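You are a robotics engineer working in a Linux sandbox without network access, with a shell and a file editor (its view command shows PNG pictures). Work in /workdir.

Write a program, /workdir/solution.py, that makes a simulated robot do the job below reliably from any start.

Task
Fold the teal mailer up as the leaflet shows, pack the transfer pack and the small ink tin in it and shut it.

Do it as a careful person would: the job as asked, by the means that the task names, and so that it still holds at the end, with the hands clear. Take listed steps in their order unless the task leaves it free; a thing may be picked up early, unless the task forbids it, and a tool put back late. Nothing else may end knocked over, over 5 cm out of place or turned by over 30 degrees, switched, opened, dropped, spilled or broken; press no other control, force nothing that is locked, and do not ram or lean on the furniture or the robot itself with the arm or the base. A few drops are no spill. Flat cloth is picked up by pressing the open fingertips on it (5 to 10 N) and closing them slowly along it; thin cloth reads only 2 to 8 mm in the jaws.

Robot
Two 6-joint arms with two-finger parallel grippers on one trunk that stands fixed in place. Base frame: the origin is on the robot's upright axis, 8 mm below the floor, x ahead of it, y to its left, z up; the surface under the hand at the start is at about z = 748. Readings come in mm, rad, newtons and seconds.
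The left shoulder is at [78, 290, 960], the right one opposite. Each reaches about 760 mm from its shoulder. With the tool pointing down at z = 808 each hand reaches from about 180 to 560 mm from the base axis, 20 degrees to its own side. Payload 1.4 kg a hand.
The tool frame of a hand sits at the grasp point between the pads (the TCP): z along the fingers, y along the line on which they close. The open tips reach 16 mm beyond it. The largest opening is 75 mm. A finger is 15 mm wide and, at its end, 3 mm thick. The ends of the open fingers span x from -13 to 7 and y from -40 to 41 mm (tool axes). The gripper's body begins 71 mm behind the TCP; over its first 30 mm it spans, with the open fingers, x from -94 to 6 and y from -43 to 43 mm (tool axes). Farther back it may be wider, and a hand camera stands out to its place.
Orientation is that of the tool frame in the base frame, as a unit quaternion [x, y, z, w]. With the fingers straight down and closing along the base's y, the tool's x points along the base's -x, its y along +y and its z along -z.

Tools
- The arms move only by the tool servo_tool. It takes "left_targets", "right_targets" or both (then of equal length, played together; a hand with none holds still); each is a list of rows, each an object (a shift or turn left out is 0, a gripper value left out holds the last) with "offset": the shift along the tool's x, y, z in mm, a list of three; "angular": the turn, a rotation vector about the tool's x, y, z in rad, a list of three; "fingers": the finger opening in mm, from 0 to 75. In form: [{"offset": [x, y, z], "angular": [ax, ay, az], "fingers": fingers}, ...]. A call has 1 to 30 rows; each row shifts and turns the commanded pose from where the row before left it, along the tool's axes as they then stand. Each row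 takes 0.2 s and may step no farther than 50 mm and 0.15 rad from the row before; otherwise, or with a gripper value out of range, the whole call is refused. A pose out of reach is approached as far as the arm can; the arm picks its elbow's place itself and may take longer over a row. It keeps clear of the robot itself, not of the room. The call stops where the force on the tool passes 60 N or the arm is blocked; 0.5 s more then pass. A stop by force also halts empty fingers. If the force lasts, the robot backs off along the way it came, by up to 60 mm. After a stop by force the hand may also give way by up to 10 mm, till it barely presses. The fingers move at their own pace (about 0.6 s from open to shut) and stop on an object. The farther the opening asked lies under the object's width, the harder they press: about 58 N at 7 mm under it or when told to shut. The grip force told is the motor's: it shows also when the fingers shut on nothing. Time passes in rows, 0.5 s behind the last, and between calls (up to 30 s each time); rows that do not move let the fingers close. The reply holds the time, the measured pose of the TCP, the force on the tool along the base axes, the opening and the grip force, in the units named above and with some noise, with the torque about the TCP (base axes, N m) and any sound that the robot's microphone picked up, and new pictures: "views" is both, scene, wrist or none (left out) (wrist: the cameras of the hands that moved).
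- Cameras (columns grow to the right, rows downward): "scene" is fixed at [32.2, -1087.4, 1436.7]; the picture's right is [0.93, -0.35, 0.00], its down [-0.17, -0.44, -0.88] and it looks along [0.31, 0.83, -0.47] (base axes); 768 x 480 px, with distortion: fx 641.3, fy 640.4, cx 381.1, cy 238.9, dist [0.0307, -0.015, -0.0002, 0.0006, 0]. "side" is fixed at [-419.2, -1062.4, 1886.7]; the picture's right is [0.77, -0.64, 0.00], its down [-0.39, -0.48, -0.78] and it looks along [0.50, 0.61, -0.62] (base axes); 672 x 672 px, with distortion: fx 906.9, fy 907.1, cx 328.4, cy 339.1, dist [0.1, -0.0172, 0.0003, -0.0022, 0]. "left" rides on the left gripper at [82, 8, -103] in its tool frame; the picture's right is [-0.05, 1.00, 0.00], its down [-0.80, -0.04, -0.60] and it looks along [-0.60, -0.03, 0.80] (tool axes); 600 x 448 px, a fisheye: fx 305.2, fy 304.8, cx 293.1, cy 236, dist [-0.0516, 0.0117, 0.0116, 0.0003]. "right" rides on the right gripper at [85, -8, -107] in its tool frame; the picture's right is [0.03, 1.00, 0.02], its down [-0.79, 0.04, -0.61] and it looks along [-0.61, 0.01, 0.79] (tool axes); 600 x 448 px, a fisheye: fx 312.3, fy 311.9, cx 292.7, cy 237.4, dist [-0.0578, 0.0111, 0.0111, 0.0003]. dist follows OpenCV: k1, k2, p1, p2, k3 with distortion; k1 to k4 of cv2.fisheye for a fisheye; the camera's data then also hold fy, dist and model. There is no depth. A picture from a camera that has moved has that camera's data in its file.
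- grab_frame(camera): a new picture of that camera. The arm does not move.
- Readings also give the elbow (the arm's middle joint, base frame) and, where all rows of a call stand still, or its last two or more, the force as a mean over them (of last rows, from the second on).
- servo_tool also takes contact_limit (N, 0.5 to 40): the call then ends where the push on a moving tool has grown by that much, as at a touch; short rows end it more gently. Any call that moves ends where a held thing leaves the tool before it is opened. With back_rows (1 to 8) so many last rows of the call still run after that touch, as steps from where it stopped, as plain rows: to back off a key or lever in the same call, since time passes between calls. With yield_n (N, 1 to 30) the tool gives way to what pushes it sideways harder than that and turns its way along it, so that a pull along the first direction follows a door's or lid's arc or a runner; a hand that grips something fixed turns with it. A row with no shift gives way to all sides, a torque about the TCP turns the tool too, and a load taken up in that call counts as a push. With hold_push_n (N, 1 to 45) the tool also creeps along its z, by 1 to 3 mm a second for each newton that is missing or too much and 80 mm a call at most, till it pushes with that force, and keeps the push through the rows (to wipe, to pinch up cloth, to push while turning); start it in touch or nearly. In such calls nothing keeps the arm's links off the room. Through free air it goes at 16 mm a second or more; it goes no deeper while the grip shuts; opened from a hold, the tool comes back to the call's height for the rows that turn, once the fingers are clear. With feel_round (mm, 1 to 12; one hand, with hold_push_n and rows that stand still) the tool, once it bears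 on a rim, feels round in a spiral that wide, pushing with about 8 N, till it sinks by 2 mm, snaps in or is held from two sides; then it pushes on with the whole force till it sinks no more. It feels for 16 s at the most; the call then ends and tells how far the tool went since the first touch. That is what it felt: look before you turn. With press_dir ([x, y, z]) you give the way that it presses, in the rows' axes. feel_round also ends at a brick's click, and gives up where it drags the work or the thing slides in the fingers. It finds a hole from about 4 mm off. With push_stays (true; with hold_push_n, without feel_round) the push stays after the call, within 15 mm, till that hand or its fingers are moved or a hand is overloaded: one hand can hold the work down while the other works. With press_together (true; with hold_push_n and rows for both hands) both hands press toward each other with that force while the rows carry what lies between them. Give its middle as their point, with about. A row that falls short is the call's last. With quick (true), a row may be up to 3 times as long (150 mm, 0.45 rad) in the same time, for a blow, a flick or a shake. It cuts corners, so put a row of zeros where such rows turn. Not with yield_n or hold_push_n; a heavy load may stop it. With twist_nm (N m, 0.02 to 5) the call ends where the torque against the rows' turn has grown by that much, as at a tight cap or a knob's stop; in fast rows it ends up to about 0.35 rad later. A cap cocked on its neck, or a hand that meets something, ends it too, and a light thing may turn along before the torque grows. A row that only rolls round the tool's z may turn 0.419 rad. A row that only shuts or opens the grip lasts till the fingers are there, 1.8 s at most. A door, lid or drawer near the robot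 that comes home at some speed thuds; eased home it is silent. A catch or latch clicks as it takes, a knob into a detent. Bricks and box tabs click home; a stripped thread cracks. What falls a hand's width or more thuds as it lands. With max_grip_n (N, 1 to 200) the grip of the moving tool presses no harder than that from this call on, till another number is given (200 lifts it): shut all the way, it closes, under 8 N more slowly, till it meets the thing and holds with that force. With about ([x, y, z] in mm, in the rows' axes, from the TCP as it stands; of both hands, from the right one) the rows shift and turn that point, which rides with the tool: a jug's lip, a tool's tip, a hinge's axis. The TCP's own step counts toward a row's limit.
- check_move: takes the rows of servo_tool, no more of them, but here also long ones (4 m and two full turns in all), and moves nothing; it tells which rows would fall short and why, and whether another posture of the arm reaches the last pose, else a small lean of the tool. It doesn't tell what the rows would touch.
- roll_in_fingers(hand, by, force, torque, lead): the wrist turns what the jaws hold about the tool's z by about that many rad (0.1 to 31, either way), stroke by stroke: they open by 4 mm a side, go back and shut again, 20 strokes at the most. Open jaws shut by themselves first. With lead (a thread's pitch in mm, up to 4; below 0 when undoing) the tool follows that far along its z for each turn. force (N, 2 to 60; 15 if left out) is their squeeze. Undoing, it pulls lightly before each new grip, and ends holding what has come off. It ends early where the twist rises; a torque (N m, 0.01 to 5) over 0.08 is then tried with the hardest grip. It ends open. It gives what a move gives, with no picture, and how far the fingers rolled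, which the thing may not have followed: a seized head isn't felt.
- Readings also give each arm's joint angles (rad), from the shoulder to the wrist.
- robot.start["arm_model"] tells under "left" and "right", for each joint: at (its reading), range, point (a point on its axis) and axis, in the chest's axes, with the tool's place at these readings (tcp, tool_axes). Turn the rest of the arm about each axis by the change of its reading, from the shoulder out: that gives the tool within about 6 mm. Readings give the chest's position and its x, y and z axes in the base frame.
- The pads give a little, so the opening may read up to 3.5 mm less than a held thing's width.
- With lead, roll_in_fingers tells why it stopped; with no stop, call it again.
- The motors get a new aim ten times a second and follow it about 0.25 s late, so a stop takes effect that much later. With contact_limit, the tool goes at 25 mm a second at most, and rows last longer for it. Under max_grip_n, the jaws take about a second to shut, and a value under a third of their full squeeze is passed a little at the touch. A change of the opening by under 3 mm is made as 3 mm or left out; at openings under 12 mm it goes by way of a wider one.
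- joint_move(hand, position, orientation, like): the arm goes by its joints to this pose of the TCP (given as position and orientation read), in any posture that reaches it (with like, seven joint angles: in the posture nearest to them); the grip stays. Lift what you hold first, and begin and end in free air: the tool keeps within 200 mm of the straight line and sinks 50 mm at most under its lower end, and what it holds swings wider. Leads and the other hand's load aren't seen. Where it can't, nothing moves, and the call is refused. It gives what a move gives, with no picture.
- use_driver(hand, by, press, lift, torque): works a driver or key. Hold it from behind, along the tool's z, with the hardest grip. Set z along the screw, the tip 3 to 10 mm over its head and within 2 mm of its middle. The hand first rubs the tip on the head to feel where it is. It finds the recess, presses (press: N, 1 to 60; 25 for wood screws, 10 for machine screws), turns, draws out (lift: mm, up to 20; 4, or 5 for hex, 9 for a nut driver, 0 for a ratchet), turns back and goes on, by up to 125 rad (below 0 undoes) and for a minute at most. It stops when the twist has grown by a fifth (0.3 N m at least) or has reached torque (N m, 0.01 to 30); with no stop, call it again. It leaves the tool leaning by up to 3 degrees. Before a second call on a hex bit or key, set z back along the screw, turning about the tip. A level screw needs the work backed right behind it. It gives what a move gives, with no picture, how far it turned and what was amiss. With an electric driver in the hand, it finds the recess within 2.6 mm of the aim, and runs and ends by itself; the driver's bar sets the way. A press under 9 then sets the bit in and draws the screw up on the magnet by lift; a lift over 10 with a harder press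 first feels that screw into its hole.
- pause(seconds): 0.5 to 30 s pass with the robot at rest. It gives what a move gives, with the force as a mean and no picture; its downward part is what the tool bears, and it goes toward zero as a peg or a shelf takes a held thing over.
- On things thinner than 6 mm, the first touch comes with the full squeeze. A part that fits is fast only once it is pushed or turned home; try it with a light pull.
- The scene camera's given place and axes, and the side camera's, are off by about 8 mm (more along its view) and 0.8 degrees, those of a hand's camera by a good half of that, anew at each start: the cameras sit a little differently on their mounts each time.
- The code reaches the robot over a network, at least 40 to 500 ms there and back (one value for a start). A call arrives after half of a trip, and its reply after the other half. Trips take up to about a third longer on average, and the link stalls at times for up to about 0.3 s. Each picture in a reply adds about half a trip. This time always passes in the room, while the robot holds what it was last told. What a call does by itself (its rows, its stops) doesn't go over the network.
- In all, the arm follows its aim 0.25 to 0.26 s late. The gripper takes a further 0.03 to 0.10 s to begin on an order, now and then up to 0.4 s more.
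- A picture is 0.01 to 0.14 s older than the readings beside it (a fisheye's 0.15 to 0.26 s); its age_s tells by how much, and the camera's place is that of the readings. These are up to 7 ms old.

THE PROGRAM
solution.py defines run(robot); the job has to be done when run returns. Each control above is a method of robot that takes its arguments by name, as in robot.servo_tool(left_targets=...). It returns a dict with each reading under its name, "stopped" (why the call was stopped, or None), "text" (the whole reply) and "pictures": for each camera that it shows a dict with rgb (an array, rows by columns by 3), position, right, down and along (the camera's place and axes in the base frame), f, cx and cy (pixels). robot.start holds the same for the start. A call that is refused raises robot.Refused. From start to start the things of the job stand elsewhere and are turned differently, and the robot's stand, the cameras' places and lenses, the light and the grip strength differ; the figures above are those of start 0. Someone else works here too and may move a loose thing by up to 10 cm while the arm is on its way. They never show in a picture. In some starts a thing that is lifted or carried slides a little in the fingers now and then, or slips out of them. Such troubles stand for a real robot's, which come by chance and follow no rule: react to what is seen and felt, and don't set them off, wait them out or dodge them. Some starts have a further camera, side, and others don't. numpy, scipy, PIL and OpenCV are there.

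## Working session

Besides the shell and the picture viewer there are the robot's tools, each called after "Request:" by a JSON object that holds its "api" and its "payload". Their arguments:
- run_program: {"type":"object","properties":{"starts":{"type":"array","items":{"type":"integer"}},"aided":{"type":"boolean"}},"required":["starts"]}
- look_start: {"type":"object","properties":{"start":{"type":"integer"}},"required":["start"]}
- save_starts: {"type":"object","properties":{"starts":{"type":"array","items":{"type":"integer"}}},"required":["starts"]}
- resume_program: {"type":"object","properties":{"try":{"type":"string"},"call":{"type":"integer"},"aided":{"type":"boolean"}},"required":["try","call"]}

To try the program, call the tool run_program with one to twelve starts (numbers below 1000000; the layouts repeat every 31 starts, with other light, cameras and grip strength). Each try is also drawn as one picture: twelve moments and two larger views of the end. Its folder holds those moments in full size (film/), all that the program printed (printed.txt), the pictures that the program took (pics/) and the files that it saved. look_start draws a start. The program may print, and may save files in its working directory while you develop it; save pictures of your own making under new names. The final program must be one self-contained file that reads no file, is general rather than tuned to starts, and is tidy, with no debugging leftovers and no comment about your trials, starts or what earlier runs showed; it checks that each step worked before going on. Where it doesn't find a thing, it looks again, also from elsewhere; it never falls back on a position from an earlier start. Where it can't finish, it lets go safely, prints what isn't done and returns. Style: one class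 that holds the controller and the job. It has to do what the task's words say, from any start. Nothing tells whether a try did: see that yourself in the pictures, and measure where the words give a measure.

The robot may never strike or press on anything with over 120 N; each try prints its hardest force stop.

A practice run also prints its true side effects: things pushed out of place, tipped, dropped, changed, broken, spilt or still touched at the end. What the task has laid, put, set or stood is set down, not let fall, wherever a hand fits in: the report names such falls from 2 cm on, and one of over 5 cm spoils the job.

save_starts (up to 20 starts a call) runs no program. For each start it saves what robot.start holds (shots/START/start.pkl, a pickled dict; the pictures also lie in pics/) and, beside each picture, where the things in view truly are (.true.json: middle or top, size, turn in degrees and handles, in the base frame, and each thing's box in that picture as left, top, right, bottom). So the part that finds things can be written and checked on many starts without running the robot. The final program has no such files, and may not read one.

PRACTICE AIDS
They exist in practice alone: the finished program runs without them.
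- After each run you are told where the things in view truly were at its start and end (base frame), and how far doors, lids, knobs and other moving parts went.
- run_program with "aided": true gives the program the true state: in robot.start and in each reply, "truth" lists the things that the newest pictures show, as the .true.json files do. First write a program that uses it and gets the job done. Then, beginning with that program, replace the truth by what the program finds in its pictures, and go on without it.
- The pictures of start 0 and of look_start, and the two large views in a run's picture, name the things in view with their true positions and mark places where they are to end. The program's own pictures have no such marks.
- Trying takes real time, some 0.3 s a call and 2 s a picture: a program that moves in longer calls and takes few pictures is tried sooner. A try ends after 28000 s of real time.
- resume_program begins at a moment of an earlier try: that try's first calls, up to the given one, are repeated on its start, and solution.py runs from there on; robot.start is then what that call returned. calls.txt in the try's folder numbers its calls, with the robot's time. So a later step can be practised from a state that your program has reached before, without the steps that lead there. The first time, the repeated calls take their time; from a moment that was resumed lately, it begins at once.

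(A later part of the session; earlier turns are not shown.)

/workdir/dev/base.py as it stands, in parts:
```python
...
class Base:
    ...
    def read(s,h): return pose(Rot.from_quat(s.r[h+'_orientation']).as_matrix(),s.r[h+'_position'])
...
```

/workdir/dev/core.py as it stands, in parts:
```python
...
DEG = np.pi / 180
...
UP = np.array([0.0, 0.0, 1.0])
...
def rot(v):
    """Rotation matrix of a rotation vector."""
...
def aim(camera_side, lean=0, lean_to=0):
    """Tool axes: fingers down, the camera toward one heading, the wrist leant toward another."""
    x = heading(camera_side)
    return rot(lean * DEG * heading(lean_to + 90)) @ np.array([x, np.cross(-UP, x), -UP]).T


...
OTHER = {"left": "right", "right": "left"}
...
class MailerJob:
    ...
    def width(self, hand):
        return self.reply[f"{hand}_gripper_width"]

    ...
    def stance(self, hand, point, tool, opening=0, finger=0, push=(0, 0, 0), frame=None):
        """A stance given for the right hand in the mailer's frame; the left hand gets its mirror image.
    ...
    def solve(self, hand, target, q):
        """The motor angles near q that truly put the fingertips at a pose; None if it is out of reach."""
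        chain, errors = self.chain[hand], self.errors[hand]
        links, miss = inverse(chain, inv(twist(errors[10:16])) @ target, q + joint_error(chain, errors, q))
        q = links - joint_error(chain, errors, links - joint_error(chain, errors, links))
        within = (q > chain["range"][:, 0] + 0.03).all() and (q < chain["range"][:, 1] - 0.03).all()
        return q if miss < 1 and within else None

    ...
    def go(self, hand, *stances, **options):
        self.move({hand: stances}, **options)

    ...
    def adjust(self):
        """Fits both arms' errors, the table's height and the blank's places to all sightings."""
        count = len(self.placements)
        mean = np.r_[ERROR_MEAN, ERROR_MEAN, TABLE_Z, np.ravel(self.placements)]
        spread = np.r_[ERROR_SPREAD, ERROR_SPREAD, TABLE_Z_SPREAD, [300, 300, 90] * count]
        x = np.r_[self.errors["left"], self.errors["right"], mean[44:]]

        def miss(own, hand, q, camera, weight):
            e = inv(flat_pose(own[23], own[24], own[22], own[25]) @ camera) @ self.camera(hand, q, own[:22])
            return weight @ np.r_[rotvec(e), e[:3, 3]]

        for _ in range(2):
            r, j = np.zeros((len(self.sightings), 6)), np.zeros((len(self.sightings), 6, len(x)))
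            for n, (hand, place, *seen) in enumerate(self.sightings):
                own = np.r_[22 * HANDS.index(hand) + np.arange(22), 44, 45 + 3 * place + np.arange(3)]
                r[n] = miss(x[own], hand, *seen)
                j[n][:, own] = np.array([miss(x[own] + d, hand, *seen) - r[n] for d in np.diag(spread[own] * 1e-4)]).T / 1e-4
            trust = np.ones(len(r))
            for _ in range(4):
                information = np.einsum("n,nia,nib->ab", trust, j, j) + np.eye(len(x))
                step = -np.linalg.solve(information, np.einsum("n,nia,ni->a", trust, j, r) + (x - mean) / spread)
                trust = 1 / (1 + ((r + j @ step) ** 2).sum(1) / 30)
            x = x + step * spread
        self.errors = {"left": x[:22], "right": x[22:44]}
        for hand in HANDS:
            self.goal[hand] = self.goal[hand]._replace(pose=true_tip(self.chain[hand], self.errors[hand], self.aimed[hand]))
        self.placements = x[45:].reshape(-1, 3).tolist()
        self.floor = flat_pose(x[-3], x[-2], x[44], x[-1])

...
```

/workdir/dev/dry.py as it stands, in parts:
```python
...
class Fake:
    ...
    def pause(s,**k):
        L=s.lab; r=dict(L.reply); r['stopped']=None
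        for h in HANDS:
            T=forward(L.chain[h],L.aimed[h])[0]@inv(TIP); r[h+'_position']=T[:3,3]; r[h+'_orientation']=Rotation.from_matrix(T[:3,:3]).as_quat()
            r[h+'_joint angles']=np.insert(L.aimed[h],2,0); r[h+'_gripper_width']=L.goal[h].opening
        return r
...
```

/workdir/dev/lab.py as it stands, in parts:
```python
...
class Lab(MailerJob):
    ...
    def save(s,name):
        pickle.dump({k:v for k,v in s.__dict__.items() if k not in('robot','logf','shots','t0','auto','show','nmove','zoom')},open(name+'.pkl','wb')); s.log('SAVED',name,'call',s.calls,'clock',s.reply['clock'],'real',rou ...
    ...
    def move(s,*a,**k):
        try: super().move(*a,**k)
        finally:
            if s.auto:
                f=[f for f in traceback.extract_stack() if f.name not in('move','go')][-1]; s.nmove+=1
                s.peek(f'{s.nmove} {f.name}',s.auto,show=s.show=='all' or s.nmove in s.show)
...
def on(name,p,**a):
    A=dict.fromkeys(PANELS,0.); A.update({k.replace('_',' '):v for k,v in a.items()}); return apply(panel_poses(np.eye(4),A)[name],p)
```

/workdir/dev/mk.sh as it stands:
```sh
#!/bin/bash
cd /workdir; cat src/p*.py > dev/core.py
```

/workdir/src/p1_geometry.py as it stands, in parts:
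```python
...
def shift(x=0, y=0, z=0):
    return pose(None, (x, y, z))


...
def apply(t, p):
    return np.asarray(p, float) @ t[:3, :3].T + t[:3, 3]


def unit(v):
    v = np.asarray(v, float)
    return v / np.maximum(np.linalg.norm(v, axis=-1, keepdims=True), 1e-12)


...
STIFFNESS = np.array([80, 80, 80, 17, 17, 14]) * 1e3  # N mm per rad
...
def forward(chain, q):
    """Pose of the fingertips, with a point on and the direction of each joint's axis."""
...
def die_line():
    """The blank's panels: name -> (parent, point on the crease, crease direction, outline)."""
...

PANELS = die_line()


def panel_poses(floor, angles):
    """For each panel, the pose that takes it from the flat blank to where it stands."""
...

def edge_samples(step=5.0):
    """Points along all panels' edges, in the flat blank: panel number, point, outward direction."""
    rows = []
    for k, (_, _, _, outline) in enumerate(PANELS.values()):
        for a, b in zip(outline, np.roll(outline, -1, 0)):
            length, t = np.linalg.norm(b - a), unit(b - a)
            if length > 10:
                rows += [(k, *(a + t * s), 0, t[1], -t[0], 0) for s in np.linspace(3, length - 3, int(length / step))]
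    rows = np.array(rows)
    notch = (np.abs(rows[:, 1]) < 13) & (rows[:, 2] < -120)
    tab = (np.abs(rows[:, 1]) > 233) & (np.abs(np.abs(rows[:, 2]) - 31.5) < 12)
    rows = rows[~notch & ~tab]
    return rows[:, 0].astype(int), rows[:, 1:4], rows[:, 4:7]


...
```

View /workdir/v/m.png

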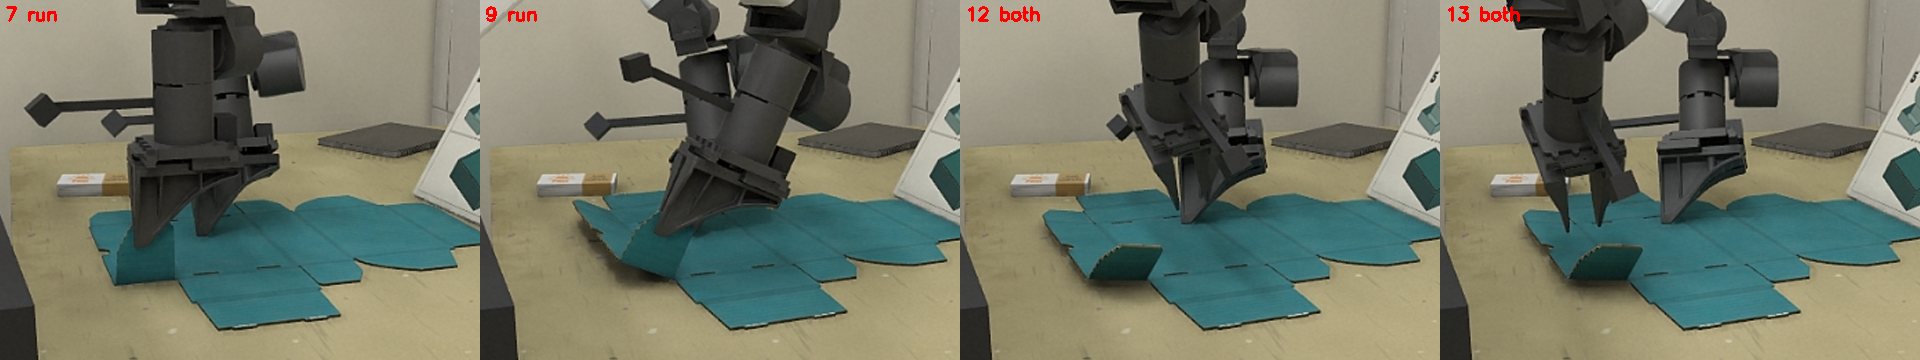

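```bash
cd /workdir && sed -i "/right front ear'\]\['now'\]/d" solution.py && sed -i 's|^for d in|rm -f /workdir/v/m.png; for d in|' L && python3 dev/dry.py
```

```text
dry ok
```

Request:
{"api": "resume_program", "payload": {"try": "023_start8", "call": 82, "aided": true}}

```text
start 8: the program ran to its end; ended at 157 s after 30 calls; force stops 0; side effects: order box is still touched; picture: runs/030_start8/film.png
truly, at the start (base frame, mm): teal mailer middle [378.0, -43.0, 740.0], turned -82.0 degrees; transfer pack middle [332.0, 269.0, 748.0], turned -17.0 degrees; teal mailer inside top [382.0, -43.0, 742.0], turned -82.0 degrees; small ink tin middle [333.0, -390.0, 749.0], turned 147.0 degrees; teal mailer left wall top middle [356.0, 125.0, 740.0], turned to 0.0 degrees (shut 90.0, open 0.0); teal mailer left outer wall middle [361.0, 90.0, 740.0], turned to 0.0 degrees (shut 90.0, open 0.0); teal mailer left inner wall middle [352.0, 159.0, 740.0], turned to 0.0 degrees (shut 90.0, open 0.0); teal mailer left front ear middle [271.0, 71.0, 740.0], turned to -0.0 degrees (shut 90.0, open 0.0); teal mailer right front ear middle [304.0, -182.0, 740.0], turned to -0.0 degrees (shut 90.0, open 0.0); teal mailer left back ear middle [453.0, 95.0, 740.0], turned to 0.0 degrees (shut 90.0, open 0.0); teal mailer front wall middle [286.0, -56.0, 740.0], turned to 0.0 degrees (shut 90.0, open 0.0); teal mailer right outer wall middle [396.0, -177.0, 740.0], turned to 0.0 degrees (shut 90.0, open 0.0); teal mailer right wall top middle [401.0, -212.0, 740.0], turned to 0.0 degrees (shut 90.0, open 0.0); teal mailer right inner wall middle [405.0, -246.0, 740.0], turned to 0.0 degrees (shut 90.0, open 0.0); teal mailer back wall middle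 [471.0, -31.0, 740.0], turned to -0.0 degrees (shut 90.0, open 0.0); teal mailer right back ear middle [486.0, -158.0, 740.0], turned to 0.0 degrees (shut 90.0, open 0.0)
truly, at the end (base frame, mm): teal mailer middle [428.0, -9.0, 740.0], turned -84.0 degrees; transfer pack middle [332.0, 270.0, 748.0], turned -17.0 degrees; teal mailer inside top [432.0, -8.0, 742.0], turned -84.0 degrees; small ink tin middle [333.0, -390.0, 749.0], turned 147.0 degrees; teal mailer front wall middle [338.0, -18.0, 752.0], turned to 22.0 degrees (shut 90.0, open 0.0); teal mailer left outer wall middle [414.0, 126.0, 741.0], turned to 0.1 degrees (shut 90.0, open 0.0); teal mailer left back ear middle [506.0, 128.0, 741.0], turned to 0.0 degrees (shut 90.0, open 0.0); teal mailer back wall middle [521.0, 1.0, 741.0], turned to 0.0 degrees (shut 90.0, open 0.0); teal mailer left wall top middle [411.0, 160.0, 741.0], turned to 0.1 degrees (shut 90.0, open 0.0); teal mailer right front ear middle [358.0, -140.0, 765.0], turned to 31.4 degrees (shut 90.0, open 0.0); teal mailer left front ear middle [326.0, 109.0, 752.0], turned to 0.0 degrees (shut 90.0, open 0.0); teal mailer left inner wall middle [407.0, 194.0, 741.0], turned to -0.0 degrees (shut 90.0, open 0.0); teal mailer left lid wing middle [601.0, 125.0, 741.0], turned to 0.0 degrees (shut 90.0, open 0.0); teal mailer lid middle [612.0, 10.0, 741.0], turned to -0.0 degrees (shut 90.0, open 0.0); teal mailer right outer wall middle [442.0, -143.0, 741.0], turned to 0.1 degrees (shut 90.0, open 0.0); teal mailer right wall top middle [446.0, -178.0, 741.0], turned to 0.1 degrees (shut 90.0, open 0.0)
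truly, parts that move: teal mailer left wall top turns from 90 (shut) to 0 (open) degrees: 0 at the start, 0 to 0.1 on the way, 0.1 at the end; teal mailer left outer wall turns from 90 (shut) to 0 (open) degrees: 0 at the start, 0 to 0.1 on the way, 0.1 at the end; teal mailer left inner wall turns from 90 (shut) to 0 (open) degrees: 0 at the start, 0 to 0 on the way, -0 at the end; teal mailer left front ear turns from 90 (shut) to 0 (open) degrees: -0 at the start, -0 to -0 on the way, 0 at the end; teal mailer right front ear turns from 90 (shut) to 0 (open) degrees: -0 at the start, -0 to 48 on the way, 31.4 at the end; teal mailer left back ear turns from 90 (shut) to 0 (open) degrees: 0 at the start, 0 to 0 on the way, 0 at the end; teal mailer front wall turns from 90 (shut) to 0 (open) degrees: 0 at the start, 0 to 55.1 on the way, 22 at the end; teal mailer right outer wall turns from 90 (shut) to 0 (open) degrees: 0 at the start, 0 to 0.1 on the way, 0.1 at the end
```

```bash
cd /workdir && ./L
```

```text
/workdir/runs/030_start8
1 run | Rfe=48 | box[0 -1 0] l[22 -13 -2] e[2 -3 -5] f[1 1 20] r[125 -99 26] e[1 -2 0] f[1 0 0] w2
SAVED p call 89 clock 120.0 real 23
2 run | F=55 Rfe=48 | box[0 -1 0] l[22 -13 -2] e[2 -3 -5] f[1 1 19] r[125 -61 47] e[2 0 3] f[1 -6 4] w2
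3 run | F=25 Rfe=32 | box[0 -1 0] l[22 -13 -2] e[2 -3 -5] f[2 0 19] r[138 -98 112] e[-2 2 2] f[1 3 0] w30
SAVED c call 93 clock 126.6 real 38
4 run | F=13 Rfe=32 | box[0 0 0] l[60 32 -3] e[0 -3 -6] f[0 3 18] r[27 -117 12] e[-1 -2 1] f[2 0 3] w30
5 both | F=55 Rfe=32 | box[1 1 0] yaw1 l[59 31 -3] e[-1 -4 -6] f[0 6 19] r[29 -77 46] e[1 -52 -2] f[3 -13 10] w31
6 both | F=36 Rfe=32 | box[1 1 0] yaw1 l[60 32 -2] e[0 -3 -5] f[1 1 18] r[29 -96 34] e[1 -7 -2] f[-1 2 -2] w31
7 both | F=24 Rfe=32 | box[0 17 0] yaw7 l[64 37 -2] e[4 2 -5] f[0 7 16] r[39 -79 19] e[11 -72 -15] f[1 -11 5] w31
8 both | F=22 Rfe=31 | box[0 24 0] yaw10 l[66 40 -2] e[6 5 -5] f[3 1 18] r[28 -80 44] e[0 -1 1] f[-2 2 0] w30
9 both | F=22 Rfe=31 | box[0 24 0] yaw10 l[66 40 -2] e[6 5 -5] f[2 5 19] r[39 -3 6] e[11 -5 -13] f[3 -3 1] w30
10 both | F=22 Rfe=31 | box[0 23 0] yaw10 l[66 40 -2] e[6 5 -5] f[1 5 19] r[27 -79 43] e[-1 0 0] f[-1 2 -1] w30
11 both | F=22 Rfe=31 | box[0 23 0] yaw10 l[66 40 -2] e[6 5 -5] f[2 4 19] r[38 -4 4] e[10 -9 -2] f[4 -4 12] w31
12 both | F=22 Rfe=31 | box[0 23 0] yaw10 l[66 40 -2] e[6 5 -5] f[3 4 19] r[28 -80 43] e[0 0 0] f[-2 4 -1] w30
SAVED a call 112 clock 156.7 real 87
```

View /workdir/v/m.png

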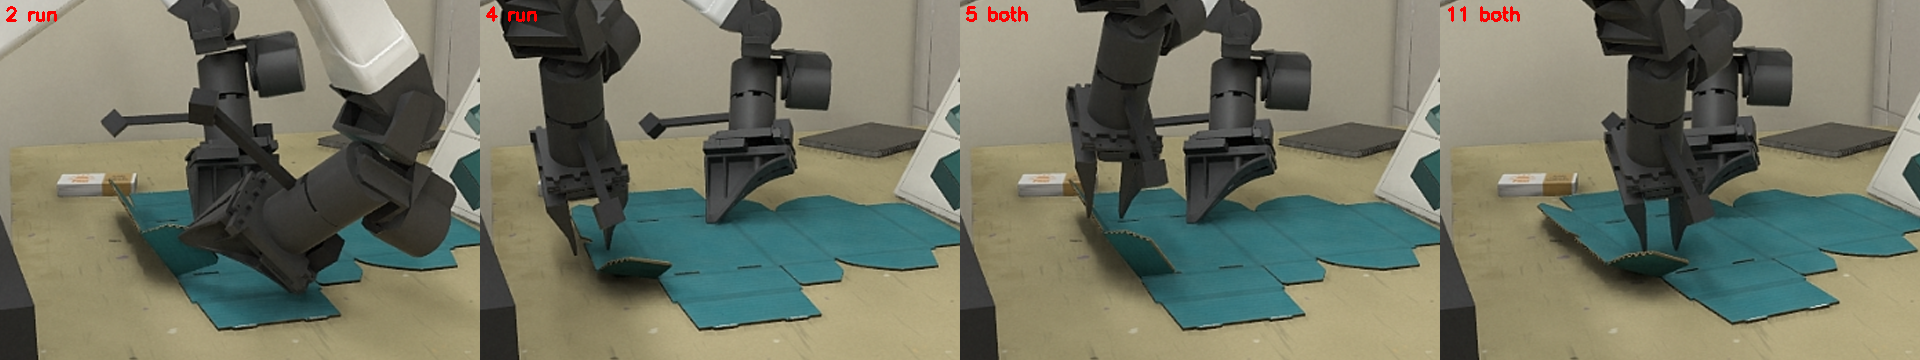

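```bash
cd /workdir && cp solution.py dev/x_crank.py && cat > solution.py <<'E'
import sys; sys.path.insert(0,'/workdir/dev')
from lab import *
def run(robot):
    s=Lab(robot,'030*/c'); s.auto=('scene',); s.show=(2,4,8,9); S=s.stance; W,Hd='right','left'
    hold=lambda z,pr=0,f=(0,0):S(Hd,(20,-10,z),aim(-90,25,0),push=(*f,-pr))
    h2=lambda z,pr=0,f=(0,0):S(Hd,(60,35,z),aim(-60,35,20),push=(*f,-pr))
    T=lambda a:rot([np.interp(a,(90,150),(6,22))*DEG,0,0])@aim(0,30,0)
    def N(a): return on('front',(0,0,1),front=a)-on('front',(0,0,0),front=a)
    def E(a,f=0,z=0): return S(W,on('front',(28,-124.4-8*(z>0),-2),front=a)+(z-12)*UP,T(a),70,1,f*N(a))
    def G(a,f): return S(W,on('front',(28,-112.4,-4),front=a),T(a),np.interp(a,(90,150),(70,30)),1,f*N(a))
    def both(st): s.move({W:st},step=14)
    s.move({Hd:[hold(3),hold(30),h2(30),h2(3),h2(3,20)],W:[s.goal[W]]*3+[E(25,0,70),E(18,0,1)]})
    both([E(30,0),E(45,1),E(65,2),E(84,2),G(100,2),G(120,2)])
    both([G(100,0),E(84),E(50)])
    for top in(145,165,180):
        both([E(84,1)]+[G(a,a/50) for a in np.linspace(100,top,4)])
        both([G(a,0) for a in np.linspace(top,100,4)]+[E(84),E(60)])
    s.save('a')
E
python3 dev/dry.py
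```

```text
dry ok
```

Request:
{"api": "resume_program", "payload": {"try": "030_start8", "call": 93, "aided": true}}

```text
start 8: the program ran to its end; ended at 156 s after 19 calls; force stops 0; side effects: order box is still touched; picture: runs/031_start8/film.png
truly, at the start (base frame, mm): teal mailer middle [378.0, -43.0, 740.0], turned -82.0 degrees; transfer pack middle [332.0, 269.0, 748.0], turned -17.0 degrees; teal mailer inside top [382.0, -43.0, 742.0], turned -82.0 degrees; small ink tin middle [333.0, -390.0, 749.0], turned 147.0 degrees; teal mailer left wall top middle [356.0, 125.0, 740.0], turned to 0.0 degrees (shut 90.0, open 0.0); teal mailer left outer wall middle [361.0, 90.0, 740.0], turned to 0.0 degrees (shut 90.0, open 0.0); teal mailer left inner wall middle [352.0, 159.0, 740.0], turned to 0.0 degrees (shut 90.0, open 0.0); teal mailer left front ear middle [271.0, 71.0, 740.0], turned to -0.0 degrees (shut 90.0, open 0.0); teal mailer right front ear middle [304.0, -182.0, 740.0], turned to -0.0 degrees (shut 90.0, open 0.0); teal mailer left back ear middle [453.0, 95.0, 740.0], turned to 0.0 degrees (shut 90.0, open 0.0); teal mailer front wall middle [286.0, -56.0, 740.0], turned to 0.0 degrees (shut 90.0, open 0.0); teal mailer right outer wall middle [396.0, -177.0, 740.0], turned to 0.0 degrees (shut 90.0, open 0.0); teal mailer right wall top middle [401.0, -212.0, 740.0], turned to 0.0 degrees (shut 90.0, open 0.0); teal mailer right inner wall middle [405.0, -246.0, 740.0], turned to 0.0 degrees (shut 90.0, open 0.0); teal mailer back wall middle [471.0, -31.0, 740.0], turned to -0.0 degrees (shut 90.0, open 0.0); teal mailer right back ear middle [486.0, -158.0, 740.0], turned to 0.0 degrees (shut 90.0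, open 0.0)
truly, at the end (base frame, mm): teal mailer middle [415.0, -10.0, 740.0], turned -89.0 degrees; transfer pack middle [332.0, 270.0, 748.0], turned -17.0 degrees; teal mailer inside top [419.0, -10.0, 742.0], turned -89.0 degrees; small ink tin middle [333.0, -390.0, 749.0], turned 147.0 degrees; teal mailer front wall middle [325.0, -12.0, 754.0], turned to 26.5 degrees (shut 90.0, open 0.0); teal mailer left outer wall middle [413.0, 125.0, 741.0], turned to 0.0 degrees (shut 90.0, open 0.0); teal mailer left back ear middle [505.0, 119.0, 741.0], turned to 0.0 degrees (shut 90.0, open 0.0); teal mailer back wall middle [508.0, -9.0, 740.0], turned to 0.0 degrees (shut 90.0, open 0.0); teal mailer right front ear middle [335.0, -135.0, 767.0], turned to 31.8 degrees (shut 90.0, open 0.0); teal mailer left wall top middle [412.0, 160.0, 741.0], turned to 0.1 degrees (shut 90.0, open 0.0); teal mailer left front ear middle [324.0, 116.0, 754.0], turned to 0.0 degrees (shut 90.0, open 0.0); teal mailer left inner wall middle [412.0, 194.0, 741.0], turned to 0.0 degrees (shut 90.0, open 0.0); teal mailer right outer wall middle [417.0, -145.0, 741.0], turned to 0.0 degrees (shut 90.0, open 0.0); teal mailer left lid wing middle [598.0, 108.0, 741.0], turned to 0.0 degrees (shut 90.0, open 0.0); teal mailer lid middle [599.0, -7.0, 740.0], turned to -0.0 degrees (shut 90.0, open 0.0); teal mailer right wall top middle [418.0, -180.0, 741.0], turned to 0.1 degrees (shut 90.0, open 0.0)
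truly, parts that move: teal mailer left wall top turns from 90 (shut) to 0 (open) degrees: 0 at the start, 0 to 0.1 on the way, 0.1 at the end; teal mailer left outer wall turns from 90 (shut) to 0 (open) degrees: 0 at the start, 0 to 0 on the way, 0 at the end; teal mailer left inner wall turns from 90 (shut) to 0 (open) degrees: 0 at the start, 0 to 0 on the way, 0 at the end; teal mailer left front ear turns from 90 (shut) to 0 (open) degrees: -0 at the start, -0 to -0 on the way, 0 at the end; teal mailer right front ear turns from 90 (shut) to 0 (open) degrees: -0 at the start, -0 to 48 on the way, 31.8 at the end; teal mailer left back ear turns from 90 (shut) to 0 (open) degrees: 0 at the start, 0 to 0 on the way, 0 at the end; teal mailer front wall turns from 90 (shut) to 0 (open) degrees: 0 at the start, 0 to 55.1 on the way, 26.5 at the end; teal mailer right outer wall turns from 90 (shut) to 0 (open) degrees: 0 at the start, 0 to 0 on the way, 0 at the end
```

```bash
cd /workdir && ./L
```

```text
/workdir/runs/031_start8
1 run | F=25 Rfe=32 | box[0 0 0] l[61 32 -3] e[1 -3 -6] f[0 1 18] r[28 -95 11] e[0 -1 -1] f[1 1 3] w69
2 both | F=53 Rfe=32 | box[2 10 0] yaw5 l[61 35 -3] e[1 0 -6] f[1 2 16] r[38 -59 36] e[10 -44 -16] f[2 -5 4] w50
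3 both | F=26 Rfe=32 | box[2 10 0] yaw5 l[60 35 -3] e[0 0 -6] f[1 2 17] r[28 -67 38] e[0 2 0] f[-1 3 -1] w70
4 both | F=26 Rfe=32 | box[2 10 0] yaw5 l[60 35 -3] e[0 0 -6] f[1 1 17] r[34 -5 34] e[6 1 -5] f[0 0 1] w33
5 both | F=26 Rfe=32 | box[2 10 0] yaw5 l[60 35 -3] e[0 0 -6] f[1 1 17] r[28 -61 44] e[0 -1 -1] f[-2 4 -2] w70
6 both | F=26 Rfe=32 | box[2 10 0] yaw5 l[60 35 -3] e[0 0 -6] f[1 2 17] r[36 -5 11] e[8 -6 -12] f[0 0 2] w30
7 both | F=26 Rfe=32 | box[2 10 0] yaw5 l[60 35 -3] e[0 0 -6] f[1 1 18] r[27 -60 44] e[-1 0 -1] f[-1 3 -1] w70
8 both | F=26 Rfe=32 | box[2 10 0] yaw5 l[60 35 -3] e[0 0 -6] f[0 0 17] r[36 -5 9] e[8 -8 -1] f[4 -7 13] w30
9 both | F=26 Rfe=32 | box[2 10 0] yaw5 l[60 35 -3] e[0 0 -6] f[0 2 17] r[27 -60 45] e[-1 0 0] f[-1 3 -1] w70
SAVED a call 112 clock 156.0 real 45
```

View /workdir/v/m.png

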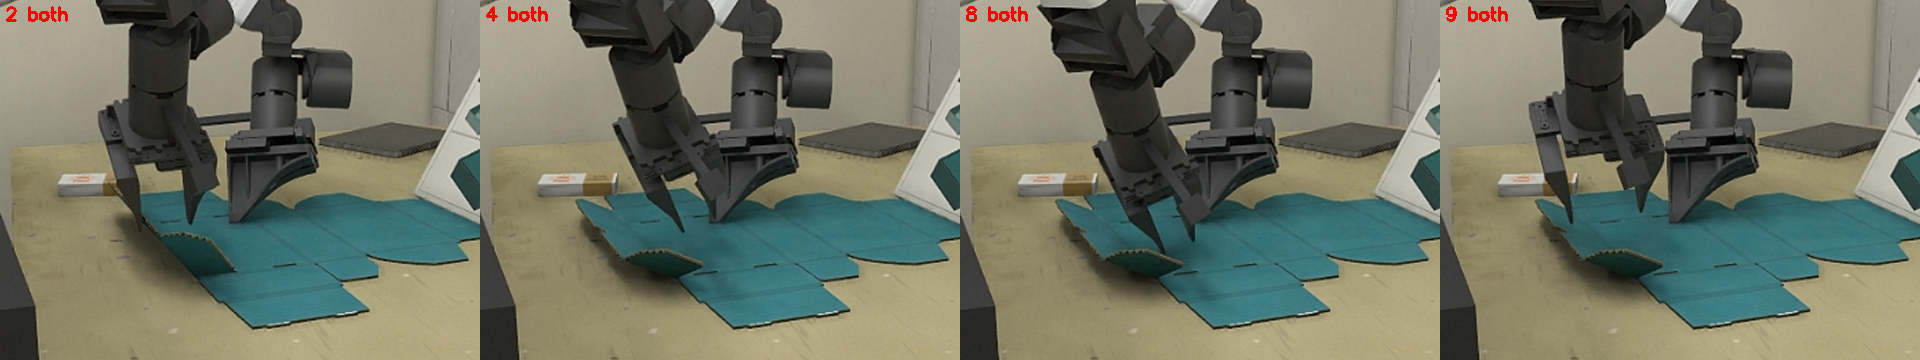

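```bash
cd /workdir && cat > src/p6_folding.py <<'E'

    # ---------------------------------------------------------- bending card

    def hold(self, hand, spot, tool, press=20, other=None):
        """Presses the mailer on the table at a spot, while the other hand may go to a stance."""
        above, down = (self.stance(hand, (*spot, z), tool) for z in (35, 3))
        self.let_go(hand)
        self.move({hand: [above], **({OTHER[hand]: [other]} if other else {})})
        self.go(hand, down, down._replace(push=-press * UP), step=12)

    def let_go(self, hand):
        if self.goal[hand].push.any():
            eased = self.goal[hand]._replace(push=np.zeros(3))
            self.go(hand, eased, eased._replace(pose=shift(z=25) @ eased.pose))

    def shortfall(self, hand):
        """The force that it takes to keep the fingertips as far from their goal as they are."""
        tip, points, axes = forward(self.chain[hand], self.aimed[hand])
        lever = np.cross(axes, tip[:3, 3] - points)
        return np.linalg.solve(lever.T @ (lever / STIFFNESS[:, None]), (self.goal[hand].pose - self.tip(hand))[:3, 3])

    def braced(self, hand, stances, step=14):
        """Moves a hand while the other, if it is pressing the mailer down, pushes back against it."""
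        held = self.goal[OTHER[hand]]
        counter = [held._replace(push=np.r_[-0.7 * s.push[:2], held.push[2]]) for s in stances]
        self.move({hand: stances, **({OTHER[hand]: counter} if held.push[2] < 0 else {})}, step=step)

    def bend(self, hand, stance_at, stages, force=2.0, most=20.0):
        """Pushes a panel along a path, stage by stage, learning from the hand's lag how hard to push."""
        for a, b in zip(stages, stages[1:]):
            ways = {s: unit((stance_at(s + 1).pose - stance_at(s - 1).pose)[:3, 3]) for s in ((a + b) / 2, b)}
            self.braced(hand, [stance_at(s)._replace(push=force * way) for s, way in ways.items()])
            force = np.clip(force + self.shortfall(hand) @ ways[b] + 0.7, 0, most)

    def unbend(self, hand, stance_at, start, end):
        """Goes back along the path with the panel as it springs back."""
        force, stances = np.linalg.norm(self.goal[hand].push), []
        for share in np.linspace(0.2, 1, 5):
            s = start + share * (end - start)
            way = unit((stance_at(s + 1).pose - stance_at(s - 1).pose)[:3, 3])
            stances.append(stance_at(s)._replace(push=force * max(0, 0.8 - share) * way))
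        self.braced(hand, stances, step=20)

    def pry(self, hand, edge_at, top):
        """Lifts a flat panel by one fingertip against its edge, far enough for its crease to keep a set."""
        def at(angle, out=0, rise=0, inward=0, down=0):
            point = edge_at(angle) + (out, 0, rise - 1.2)
            return self.stance(hand, point, rot([0, 6 * DEG, 0]) @ aim(-90, 8, -90), 60, -1, (-inward, 0, -down))

        self.go(hand, at(0, 4, 30))
        self.go(hand, at(0, 4, 3), at(0, 4, down=2), step=10)
        self.go(hand, *[at(0, inward=f, down=2) for f in (2, 4, 6)], at(0, inward=6, down=1),
                *[at(s * top, inward=f, down=d) for s, f, d in ((0.16, 6, 0), (0.33, 6, -1), (0.6, 5, 0), (1, 4, 2))],
                at(top, inward=3, down=2), at(0.6 * top), at(0.45 * top, 12), step=14)

    def crank(self, hand, wall):
        """Raises the front or the back wall part way by its ear."""
        ear, s = f"right {wall} ear", 1 if wall == "back" else -1

        def at(angle, opening=0, out=0, bent=48):
            tool = rot([s * angle * DEG, 0, 0]) @ rot([0, 42 * DEG, 0]) @ aim(-90, 3 - 9 * s, -90)
            return self.stance(hand, placed(ear, (135 + out, 97 * s, 0), {wall: angle, ear: bent}), tool, opening)

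        self.hold(OTHER[hand], (20, -10), aim(-90, 25, 0), other=at(0, 40, 70))
        self.pry(hand, lambda angle: placed(ear, (157, 90 * s, 0), {ear: angle}), 75)
        self.go(hand, at(0, 40, 35, 40), at(0, 40, 0, 40), at(0, 8), at(0), at(0), at(0))
        if self.width(hand) < 1:
            raise RuntimeError(f"the {wall} wall's ear wasn't caught")
        self.go(hand, *[at(angle) for angle in (18, 36, 53, 53, 53, 40, 25)], at(25, 20), at(25, 20, 50))
E
python3 - <<'E'
s=open('/workdir/src/p1_geometry.py').read()
s=s.replace('''def edge_samples(''','''def placed(panel, point, angles):
    """Where a point of the flat blank gets to, in the mailer's frame, with some creases bent."""
    return apply(panel_poses(np.eye(4), {**FLAT, **angles})[panel], point)


def edge_samples(''').replace("PANELS = die_line()\n","PANELS = die_line()\nFLAT = dict.fromkeys(PANELS, 0.0)\n")
open('/workdir/src/p1_geometry.py','w').write(s)
s=open('/workdir/dev/dry.py').read()
s=s.replace("L.goal[h].opening","max(2,L.goal[h].opening)")
open('/workdir/dev/dry.py','w').write(s)
E
cat > solution.py <<'E'
import sys; sys.path.insert(0,'/workdir/dev')
from lab import *
def run(robot):
    s=Lab(robot,'030*/c'); s.show=(2,4,6,9); S=s.stance; W,Hd='right','left'
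    def at(a,out=0,up=0):
        k=np.interp(a,(60,100),(0,1))
        p=(1-k)*(on('front',(22,-124.4,-2),front=a)+(0,-5,-13))+k*on('front',(22,-112,-6),front=a)
        return S(W,p+(0,-out,up),aim(-20,45,-20))
    s.hold(Hd,(25,35),aim(-70,40,10),other=at(25,12,60))
    s.go(W,at(25,12)); s.auto=('scene',)
    s.bend(W,at,[25,45,65,85,105,125,145]); s.unbend(W,at,145,60)
    s.bend(W,at,[60,100,125,145,162,178,178]); s.unbend(W,at,178,70)
    s.save('a')
E
python3 dev/dry.py
```

```text
dry ok
```

Request:
{"api": "resume_program", "payload": {"try": "030_start8", "call": 93, "aided": true}}

```text
start 8: the program ran to its end; ended at 155 s after 32 calls; force stops 0; side effects: order box is still touched; picture: runs/032_start8/film.png
truly, at the start (base frame, mm): teal mailer middle [378.0, -43.0, 740.0], turned -82.0 degrees; transfer pack middle [332.0, 269.0, 748.0], turned -17.0 degrees; teal mailer inside top [382.0, -43.0, 742.0], turned -82.0 degrees; small ink tin middle [333.0, -390.0, 749.0], turned 147.0 degrees; teal mailer left wall top middle [356.0, 125.0, 740.0], turned to 0.0 degrees (shut 90.0, open 0.0); teal mailer left outer wall middle [361.0, 90.0, 740.0], turned to 0.0 degrees (shut 90.0, open 0.0); teal mailer left inner wall middle [352.0, 159.0, 740.0], turned to 0.0 degrees (shut 90.0, open 0.0); teal mailer left front ear middle [271.0, 71.0, 740.0], turned to -0.0 degrees (shut 90.0, open 0.0); teal mailer right front ear middle [304.0, -182.0, 740.0], turned to -0.0 degrees (shut 90.0, open 0.0); teal mailer left back ear middle [453.0, 95.0, 740.0], turned to 0.0 degrees (shut 90.0, open 0.0); teal mailer front wall middle [286.0, -56.0, 740.0], turned to 0.0 degrees (shut 90.0, open 0.0); teal mailer right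 outer wall middle [396.0, -177.0, 740.0], turned to 0.0 degrees (shut 90.0, open 0.0); teal mailer right wall top middle [401.0, -212.0, 740.0], turned to 0.0 degrees (shut 90.0, open 0.0); teal mailer right inner wall middle [405.0, -246.0, 740.0], turned to 0.0 degrees (shut 90.0, open 0.0); teal mailer back wall middle [471.0, -31.0, 740.0], turned to -0.0 degrees (shut 90.0, open 0.0); teal mailer right back ear middle [486.0, -158.0, 740.0], turned to 0.0 degrees (shut 90.0, open 0.0)
truly, at the end (base frame, mm): teal mailer middle [405.0, -8.0, 740.0], turned -94.0 degrees; transfer pack middle [332.0, 270.0, 748.0], turned -17.0 degrees; teal mailer inside top [409.0, -8.0, 742.0], turned -94.0 degrees; small ink tin middle [333.0, -390.0, 749.0], turned 147.0 degrees; teal mailer front wall middle [316.0, -2.0, 754.0], turned to 24.8 degrees (shut 90.0, open 0.0); teal mailer back wall middle [498.0, -14.0, 740.0], turned to 0.0 degrees (shut 90.0, open 0.0); teal mailer right front ear middle [315.0, -125.0, 766.0], turned to 31.9 degrees (shut 90.0, open 0.0); teal mailer left outer wall middle [414.0, 127.0, 741.0], turned to 0.0 degrees (shut 90.0, open 0.0); teal mailer left back ear middle [505.0, 114.0, 741.0], turned to 0.0 degrees (shut 90.0, open 0.0); teal mailer left wall top middle [416.0, 162.0, 741.0], turned to 0.1 degrees (shut 90.0, open 0.0); teal mailer right outer wall middle [396.0, -142.0, 740.0], turned to -0.0 degrees (shut 90.0, open 0.0); teal mailer lid middle [589.0, -20.0, 740.0], turned to -0.0 degrees (shut 90.0, open 0.0); teal mailer left front ear middle [325.0, 125.0, 753.0], turned to 0.0 degrees (shut 90.0, open 0.0); teal mailer left lid wing middle [598.0, 96.0, 741.0], turned to 0.0 degrees (shut 90.0, open 0.0); teal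 mailer right back ear middle [488.0, -141.0, 741.0], turned to 0.0 degrees (shut 90.0, open 0.0); teal mailer left inner wall middle [419.0, 196.0, 741.0], turned to 0.0 degrees (shut 90.0, open 0.0)
truly, parts that move: teal mailer left wall top turns from 90 (shut) to 0 (open) degrees: 0 at the start, 0 to 0.1 on the way, 0.1 at the end; teal mailer left outer wall turns from 90 (shut) to 0 (open) degrees: 0 at the start, 0 to 0 on the way, 0 at the end; teal mailer left inner wall turns from 90 (shut) to 0 (open) degrees: 0 at the start, 0 to 0 on the way, 0 at the end; teal mailer left front ear turns from 90 (shut) to 0 (open) degrees: -0 at the start, -0 to -0 on the way, 0 at the end; teal mailer right front ear turns from 90 (shut) to 0 (open) degrees: -0 at the start, -0 to 31.9 on the way, 31.9 at the end; teal mailer left back ear turns from 90 (shut) to 0 (open) degrees: 0 at the start, 0 to 0 on the way, 0 at the end; teal mailer front wall turns from 90 (shut) to 0 (open) degrees: 0 at the start, 0 to 31.6 on the way, 24.8 at the end; teal mailer right outer wall turns from 90 (shut) to 0 (open) degrees: 0 at the start, 0 to 0 on the way, -0 at the end
```

```bash
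cd /workdir && ./L
```

```text
/workdir/runs/032_start8
1 braced | F=32 Rfe=32 | box[1 0 0] l[25 30 -3] e[0 -5 -6] f[0 1 17] r[18 -114 35] e[-4 -1 4] f[-1 0 -2]
2 braced | F=25 Rfe=32 | box[1 0 0] l[25 31 -3] e[0 -4 -6] f[1 3 19] r[18 -89 50] e[-4 5 6] f[0 0 -4]
3 braced | F=25 Rfe=32 | box[1 0 0] l[25 31 -3] e[0 -4 -6] f[1 2 17] r[21 -69 52] e[-1 4 3] f[2 -3 1]
4 braced | F=25 Rfe=32 | box[1 0 0] l[25 31 -3] e[0 -4 -6] f[1 1 17] r[23 -49 51] e[1 5 1] f[1 -1 1]
5 braced | F=25 Rfe=32 | box[1 0 0] l[25 31 -3] e[0 -4 -6] f[1 0 16] r[22 -36 44] e[0 1 -1] f[1 -3 1]
6 braced | F=25 Rfe=32 | box[1 0 0] l[25 31 -3] e[0 -4 -6] f[0 0 17] r[22 -22 33] e[0 1 -1] f[0 -1 2]
7 braced | F=25 Rfe=32 | box[1 0 0] l[25 31 -3] e[0 -4 -6] f[1 0 17] r[21 -99 41] e[-1 1 1] f[-1 1 0]
8 braced | F=25 Rfe=32 | box[1 0 0] l[25 30 -3] e[0 -5 -6] f[1 2 17] r[21 -48 55] e[-1 10 4] f[1 -2 1]
9 braced | F=25 Rfe=32 | box[1 0 0] l[25 31 -3] e[0 -4 -6] f[1 3 18] r[23 -36 43] e[1 1 -2] f[1 -3 2]
10 braced | F=25 Rfe=32 | box[1 0 0] l[25 31 -3] e[0 -4 -6] f[0 2 17] r[22 -24 32] e[0 0 -2] f[1 -3 3]
11 braced | F=25 Rfe=32 | box[1 0 0] l[25 31 -3] e[0 -4 -6] f[0 2 18] r[23 -17 19] e[1 -2 -2] f[1 -2 1]
12 braced | F=25 Rfe=32 | box[1 0 0] l[25 31 -3] e[0 -4 -6] f[1 3 18] r[23 -13 6] e[1 -2 -2] f[1 -3 2]
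13 braced | F=25 Rfe=32 | box[1 0 0] l[25 31 -3] e[0 -4 -6] f[-1 2 18] r[23 -13 6] e[1 -2 -2] f[1 -2 2]
14 braced | F=25 Rfe=32 | box[1 0 0] l[25 31 -3] e[0 -4 -6] f[0 1 17] r[21 -88 45] e[-1 1 0] f[0 0 0]
SAVED a call 125 clock 154.5 real 39
```

View /workdir/v/m.png

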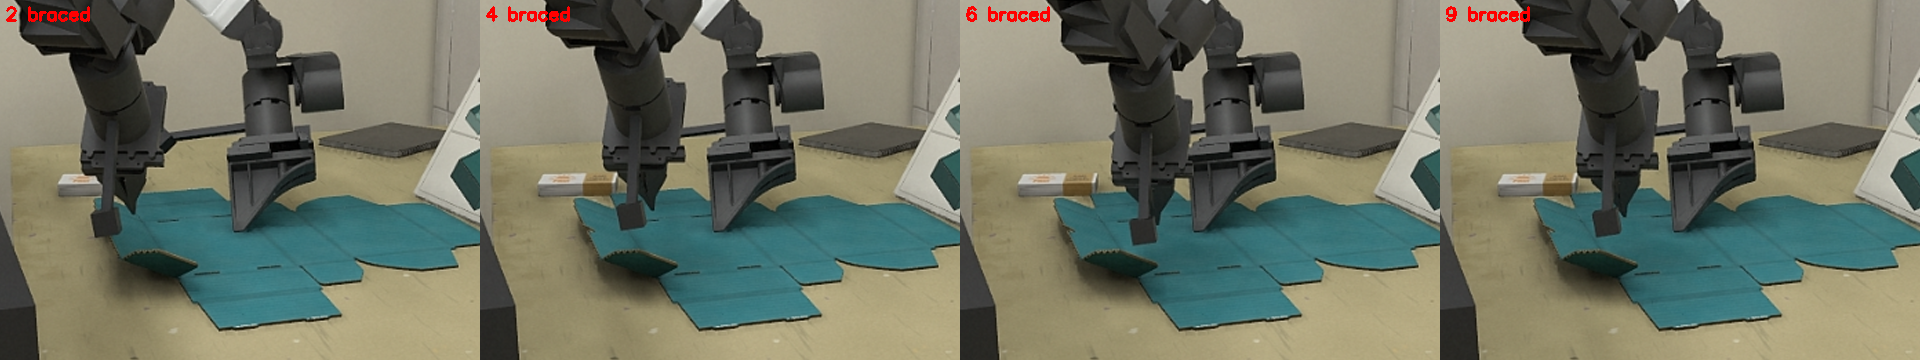

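```bash
cd /workdir && python3 - <<'E'
s=open('src/p6_folding.py').read()
a=s.index("    def bend("); b=s.index("    def pry(")
s=s[:a]+'''    def bend(self, hand, stance_at, stages, force=2.5, most=20.0):
        """Pushes a panel along a path, stage by stage, learning from the hand's lag how hard to push.

        The path's stances carry the direction of the push.
        """
        for a, b in zip(stages, stages[1:]):
            stances = [stance_at((a + b) / 2), stance_at(b)]
            self.braced(hand, [s._replace(push=force * s.push) for s in stances])
            force = np.clip(force + self.shortfall(hand) @ stances[1].push + 0.7, 1, most)

    def unbend(self, hand, stance_at, start, end):
        """Goes back along the path with the panel as it springs back."""
        force = np.linalg.norm(self.goal[hand].push)
        stances = {share: stance_at(start + share * (end - start)) for share in np.linspace(0.2, 1, 5)}
        self.braced(hand, [s._replace(push=force * max(0, 0.8 - share) * s.push) for share, s in stances.items()], 20)

'''+s[b:]
open('src/p6_folding.py','w').write(s)
E
cat > solution.py <<'E'
import sys; sys.path.insert(0,'/workdir/dev')
from lab import *
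def run(robot):
    s=Lab(robot,'030*/c'); s.show=(2,4,6,12); S=s.stance; W,Hd='right','left'
    def at(a,out=0,up=0):
        k=np.interp(a,(70,95),(0,1)); b=max(a-90,0)*DEG
        p=(1-k)*(on('front',(22,-124.4,-2),front=a)-14*UP)+k*on('front',(22,-111,-4),front=a)
        return S(W,p+(0,-out,up),rot([np.interp(a,(90,150),(10,22))*DEG,0,0])@aim(0,42,0),np.interp(a,(70,130),(70,25)),1,(0,np.cos(b),-np.sin(b)))
    free=lambda st:st._replace(push=np.zeros(3))
    s.hold(Hd,(35,35),aim(-70,40,10),other=free(at(25,12,60)))
    s.go(W,free(at(22,12))); s.auto=('scene',)
    s.bend(W,at,[15,45,65,85,105,125,145]); s.unbend(W,at,145,60)
    s.bend(W,at,[60,100,125,145,162,178,178]); s.unbend(W,at,178,70)
    s.save('a')
E
python3 dev/dry.py
```

```text
dry ok
```

Request:
{"api": "resume_program", "payload": {"try": "030_start8", "call": 93, "aided": true}}

```text
start 8: the program ran to its end; ended at 160 s after 32 calls; force stops 0; side effects: order box is still touched; order box front is still touched; picture: runs/033_start8/film.png
truly, at the start (base frame, mm): teal mailer middle [378.0, -43.0, 740.0], turned -82.0 degrees; transfer pack middle [332.0, 269.0, 748.0], turned -17.0 degrees; teal mailer inside top [382.0, -43.0, 742.0], turned -82.0 degrees; small ink tin middle [333.0, -390.0, 749.0], turned 147.0 degrees; teal mailer left wall top middle [356.0, 125.0, 740.0], turned to 0.0 degrees (shut 90.0, open 0.0); teal mailer left outer wall middle [361.0, 90.0, 740.0], turned to 0.0 degrees (shut 90.0, open 0.0); teal mailer left inner wall middle [352.0, 159.0, 740.0], turned to 0.0 degrees (shut 90.0, open 0.0); teal mailer left front ear middle [271.0, 71.0, 740.0], turned to -0.0 degrees (shut 90.0, open 0.0); teal mailer right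 front ear middle [304.0, -182.0, 740.0], turned to -0.0 degrees (shut 90.0, open 0.0); teal mailer left back ear middle [453.0, 95.0, 740.0], turned to 0.0 degrees (shut 90.0, open 0.0); teal mailer front wall middle [286.0, -56.0, 740.0], turned to 0.0 degrees (shut 90.0, open 0.0); teal mailer right outer wall middle [396.0, -177.0, 740.0], turned to 0.0 degrees (shut 90.0, open 0.0); teal mailer right wall top middle [401.0, -212.0, 740.0], turned to 0.0 degrees (shut 90.0, open 0.0); teal mailer right inner wall middle [405.0, -246.0, 740.0], turned to 0.0 degrees (shut 90.0, open 0.0); teal mailer back wall middle [471.0, -31.0, 740.0], turned to -0.0 degrees (shut 90.0, open 0.0); teal mailer right back ear middle [486.0, -158.0, 740.0], turned to 0.0 degrees (shut 90.0, open 0.0)
truly, at the end (base frame, mm): teal mailer middle [412.0, -13.0, 740.0], turned -86.0 degrees; transfer pack middle [332.0, 270.0, 748.0], turned -17.0 degrees; teal mailer inside top [416.0, -12.0, 742.0], turned -86.0 degrees; small ink tin middle [333.0, -390.0, 749.0], turned 147.0 degrees; teal mailer front wall middle [334.0, -18.0, 767.0], turned to 57.5 degrees (shut 90.0, open 0.0); teal mailer back wall middle [505.0, -6.0, 741.0], turned to 0.0 degrees (shut 90.0, open 0.0); teal mailer left outer wall middle [402.0, 122.0, 741.0], turned to 0.0 degrees (shut 90.0, open 0.0); teal mailer left back ear middle [494.0, 121.0, 741.0], turned to 0.3 degrees (shut 90.0, open 0.0); teal mailer right front ear middle [355.0, -140.0, 774.0], turned to 31.3 degrees (shut 90.0, open 0.0); teal mailer left wall top middle [399.0, 157.0, 741.0], turned to 0.1 degrees (shut 90.0, open 0.0); teal mailer left front ear middle [325.0, 109.0, 766.0], turned to 0.0 degrees (shut 90.0, open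 0.0); teal mailer right outer wall middle [422.0, -147.0, 741.0], turned to 0.0 degrees (shut 90.0, open 0.0); teal mailer lid middle [596.0, 1.0, 741.0], turned to -0.0 degrees (shut 90.0, open 0.0); teal mailer left inner wall middle [397.0, 191.0, 741.0], turned to -0.0 degrees (shut 90.0, open 0.0); teal mailer left lid wing middle [588.0, 116.0, 741.0], turned to 0.2 degrees (shut 90.0, open 0.0); teal mailer right wall top middle [424.0, -182.0, 741.0], turned to 0.7 degrees (shut 90.0, open 0.0)
truly, parts that move: teal mailer left wall top turns from 90 (shut) to 0 (open) degrees: 0 at the start, 0 to 0.1 on the way, 0.1 at the end; teal mailer left outer wall turns from 90 (shut) to 0 (open) degrees: 0 at the start, 0 to 0.3 on the way, 0 at the end; teal mailer left inner wall turns from 90 (shut) to 0 (open) degrees: 0 at the start, 0 to 0 on the way, -0 at the end; teal mailer left front ear turns from 90 (shut) to 0 (open) degrees: -0 at the start, -0 to -0 on the way, 0 at the end; teal mailer right front ear turns from 90 (shut) to 0 (open) degrees: -0 at the start, -0 to 31.9 on the way, 31.3 at the end; teal mailer left back ear turns from 90 (shut) to 0 (open) degrees: 0 at the start, 0 to 0.3 on the way, 0.3 at the end; teal mailer front wall turns from 90 (shut) to 0 (open) degrees: 0 at the start, 0 to 94.3 on the way, 57.5 at the end; teal mailer right outer wall turns from 90 (shut) to 0 (open) degrees: 0 at the start, 0 to 0 on the way, 0 at the end
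```

```bash
cd /workdir && ./L
```

```text
/workdir/runs/033_start8
1 braced | F=41 Rfe=32 | box[1 0 0] l[34 29 -3] e[-1 -6 -6] f[1 5 19] r[21 -72 36] e[-1 1 1] f[-1 -3 -4] w70
2 braced | F=55 Rfe=32 | box[1 0 1] l[34 29 -3] e[-1 -6 -6] f[1 5 19] r[21 -60 46] e[-1 -5 -2] f[-1 -3 -5] w70
3 braced | F=74 Rfe=32 | box[1 0 0] l[34 28 -3] e[-1 -7 -6] f[1 6 18] r[21 -47 53] e[-1 -6 -1] f[0 -6 2] w59
4 braced | F=94 Rfe=32 | box[1 0 0] l[34 28 -3] e[-1 -7 -6] f[3 4 19] r[21 -35 56] e[-1 -3 2] f[1 -4 6] w44
5 braced | F=94 Rfe=32 Rt=1 | box[1 0 0] l[34 28 -3] e[-1 -7 -6] f[1 4 18] r[20 -42 48] e[-2 -19 1] f[3 -9 14] w29
6 braced | F=91 Rfe=32 Rt=1 | box[1 0 0] l[34 25 -4] e[-1 -10 -7] f[1 6 20] r[23 -45 17] e[1 -34 -19] f[-2 -10 13] w26
7 braced | F=51 Rfe=32 Rt=1 | box[6 6 0] yaw7 l[34 31 -2] e[-1 -4 -5] f[0 2 16] r[22 -62 47] e[0 -1 1] f[1 1 -1] w70
8 braced | F=82 Rfe=32 Rt=1 | box[6 6 0] yaw7 l[34 30 -2] e[-1 -5 -5] f[1 5 16] r[20 -37 55] e[-2 -3 1] f[0 -4 0] w48
9 braced | F=94 Rfe=31 Rt=1 | box[6 6 0] yaw7 l[34 29 -2] e[-1 -6 -5] f[1 4 17] r[21 -35 47] e[-1 -13 0] f[1 -4 8] w29
10 braced | F=94 Rfe=31 Rt=1 | box[6 6 0] yaw7 l[34 28 -3] e[-1 -7 -6] f[0 5 16] r[24 -38 23] e[2 -26 -13] f[1 -7 12] w26
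11 braced | F=76 Rfe=31 Rt=1 | box[5 7 0] yaw8 l[34 29 -3] e[-1 -6 -6] f[0 6 16] r[35 -38 4] e[13 -34 -19] f[5 -13 27] w26
12 braced | F=76 Rfe=31 Rt=1 | box[5 7 0] yaw8 l[34 31 -3] e[-1 -4 -6] f[0 1 15] r[37 -41 -1] e[15 -41 -11] f[10 -17 48] w26
13 braced | F=76 Rfe=31 Rt=1 | box[5 7 0] yaw8 l[34 31 -3] e[-1 -4 -6] f[2 2 16] r[37 -41 -1] e[15 -41 -11] f[10 -16 49] w26
14 braced | F=58 Rfe=31 Rt=1 | box[5 7 0] yaw8 l[36 30 -2] e[1 -5 -5] f[2 -1 16] r[24 -51 49] e[2 -1 -1] f[-1 2 -2] w70
SAVED a call 125 clock 159.4 real 46
```

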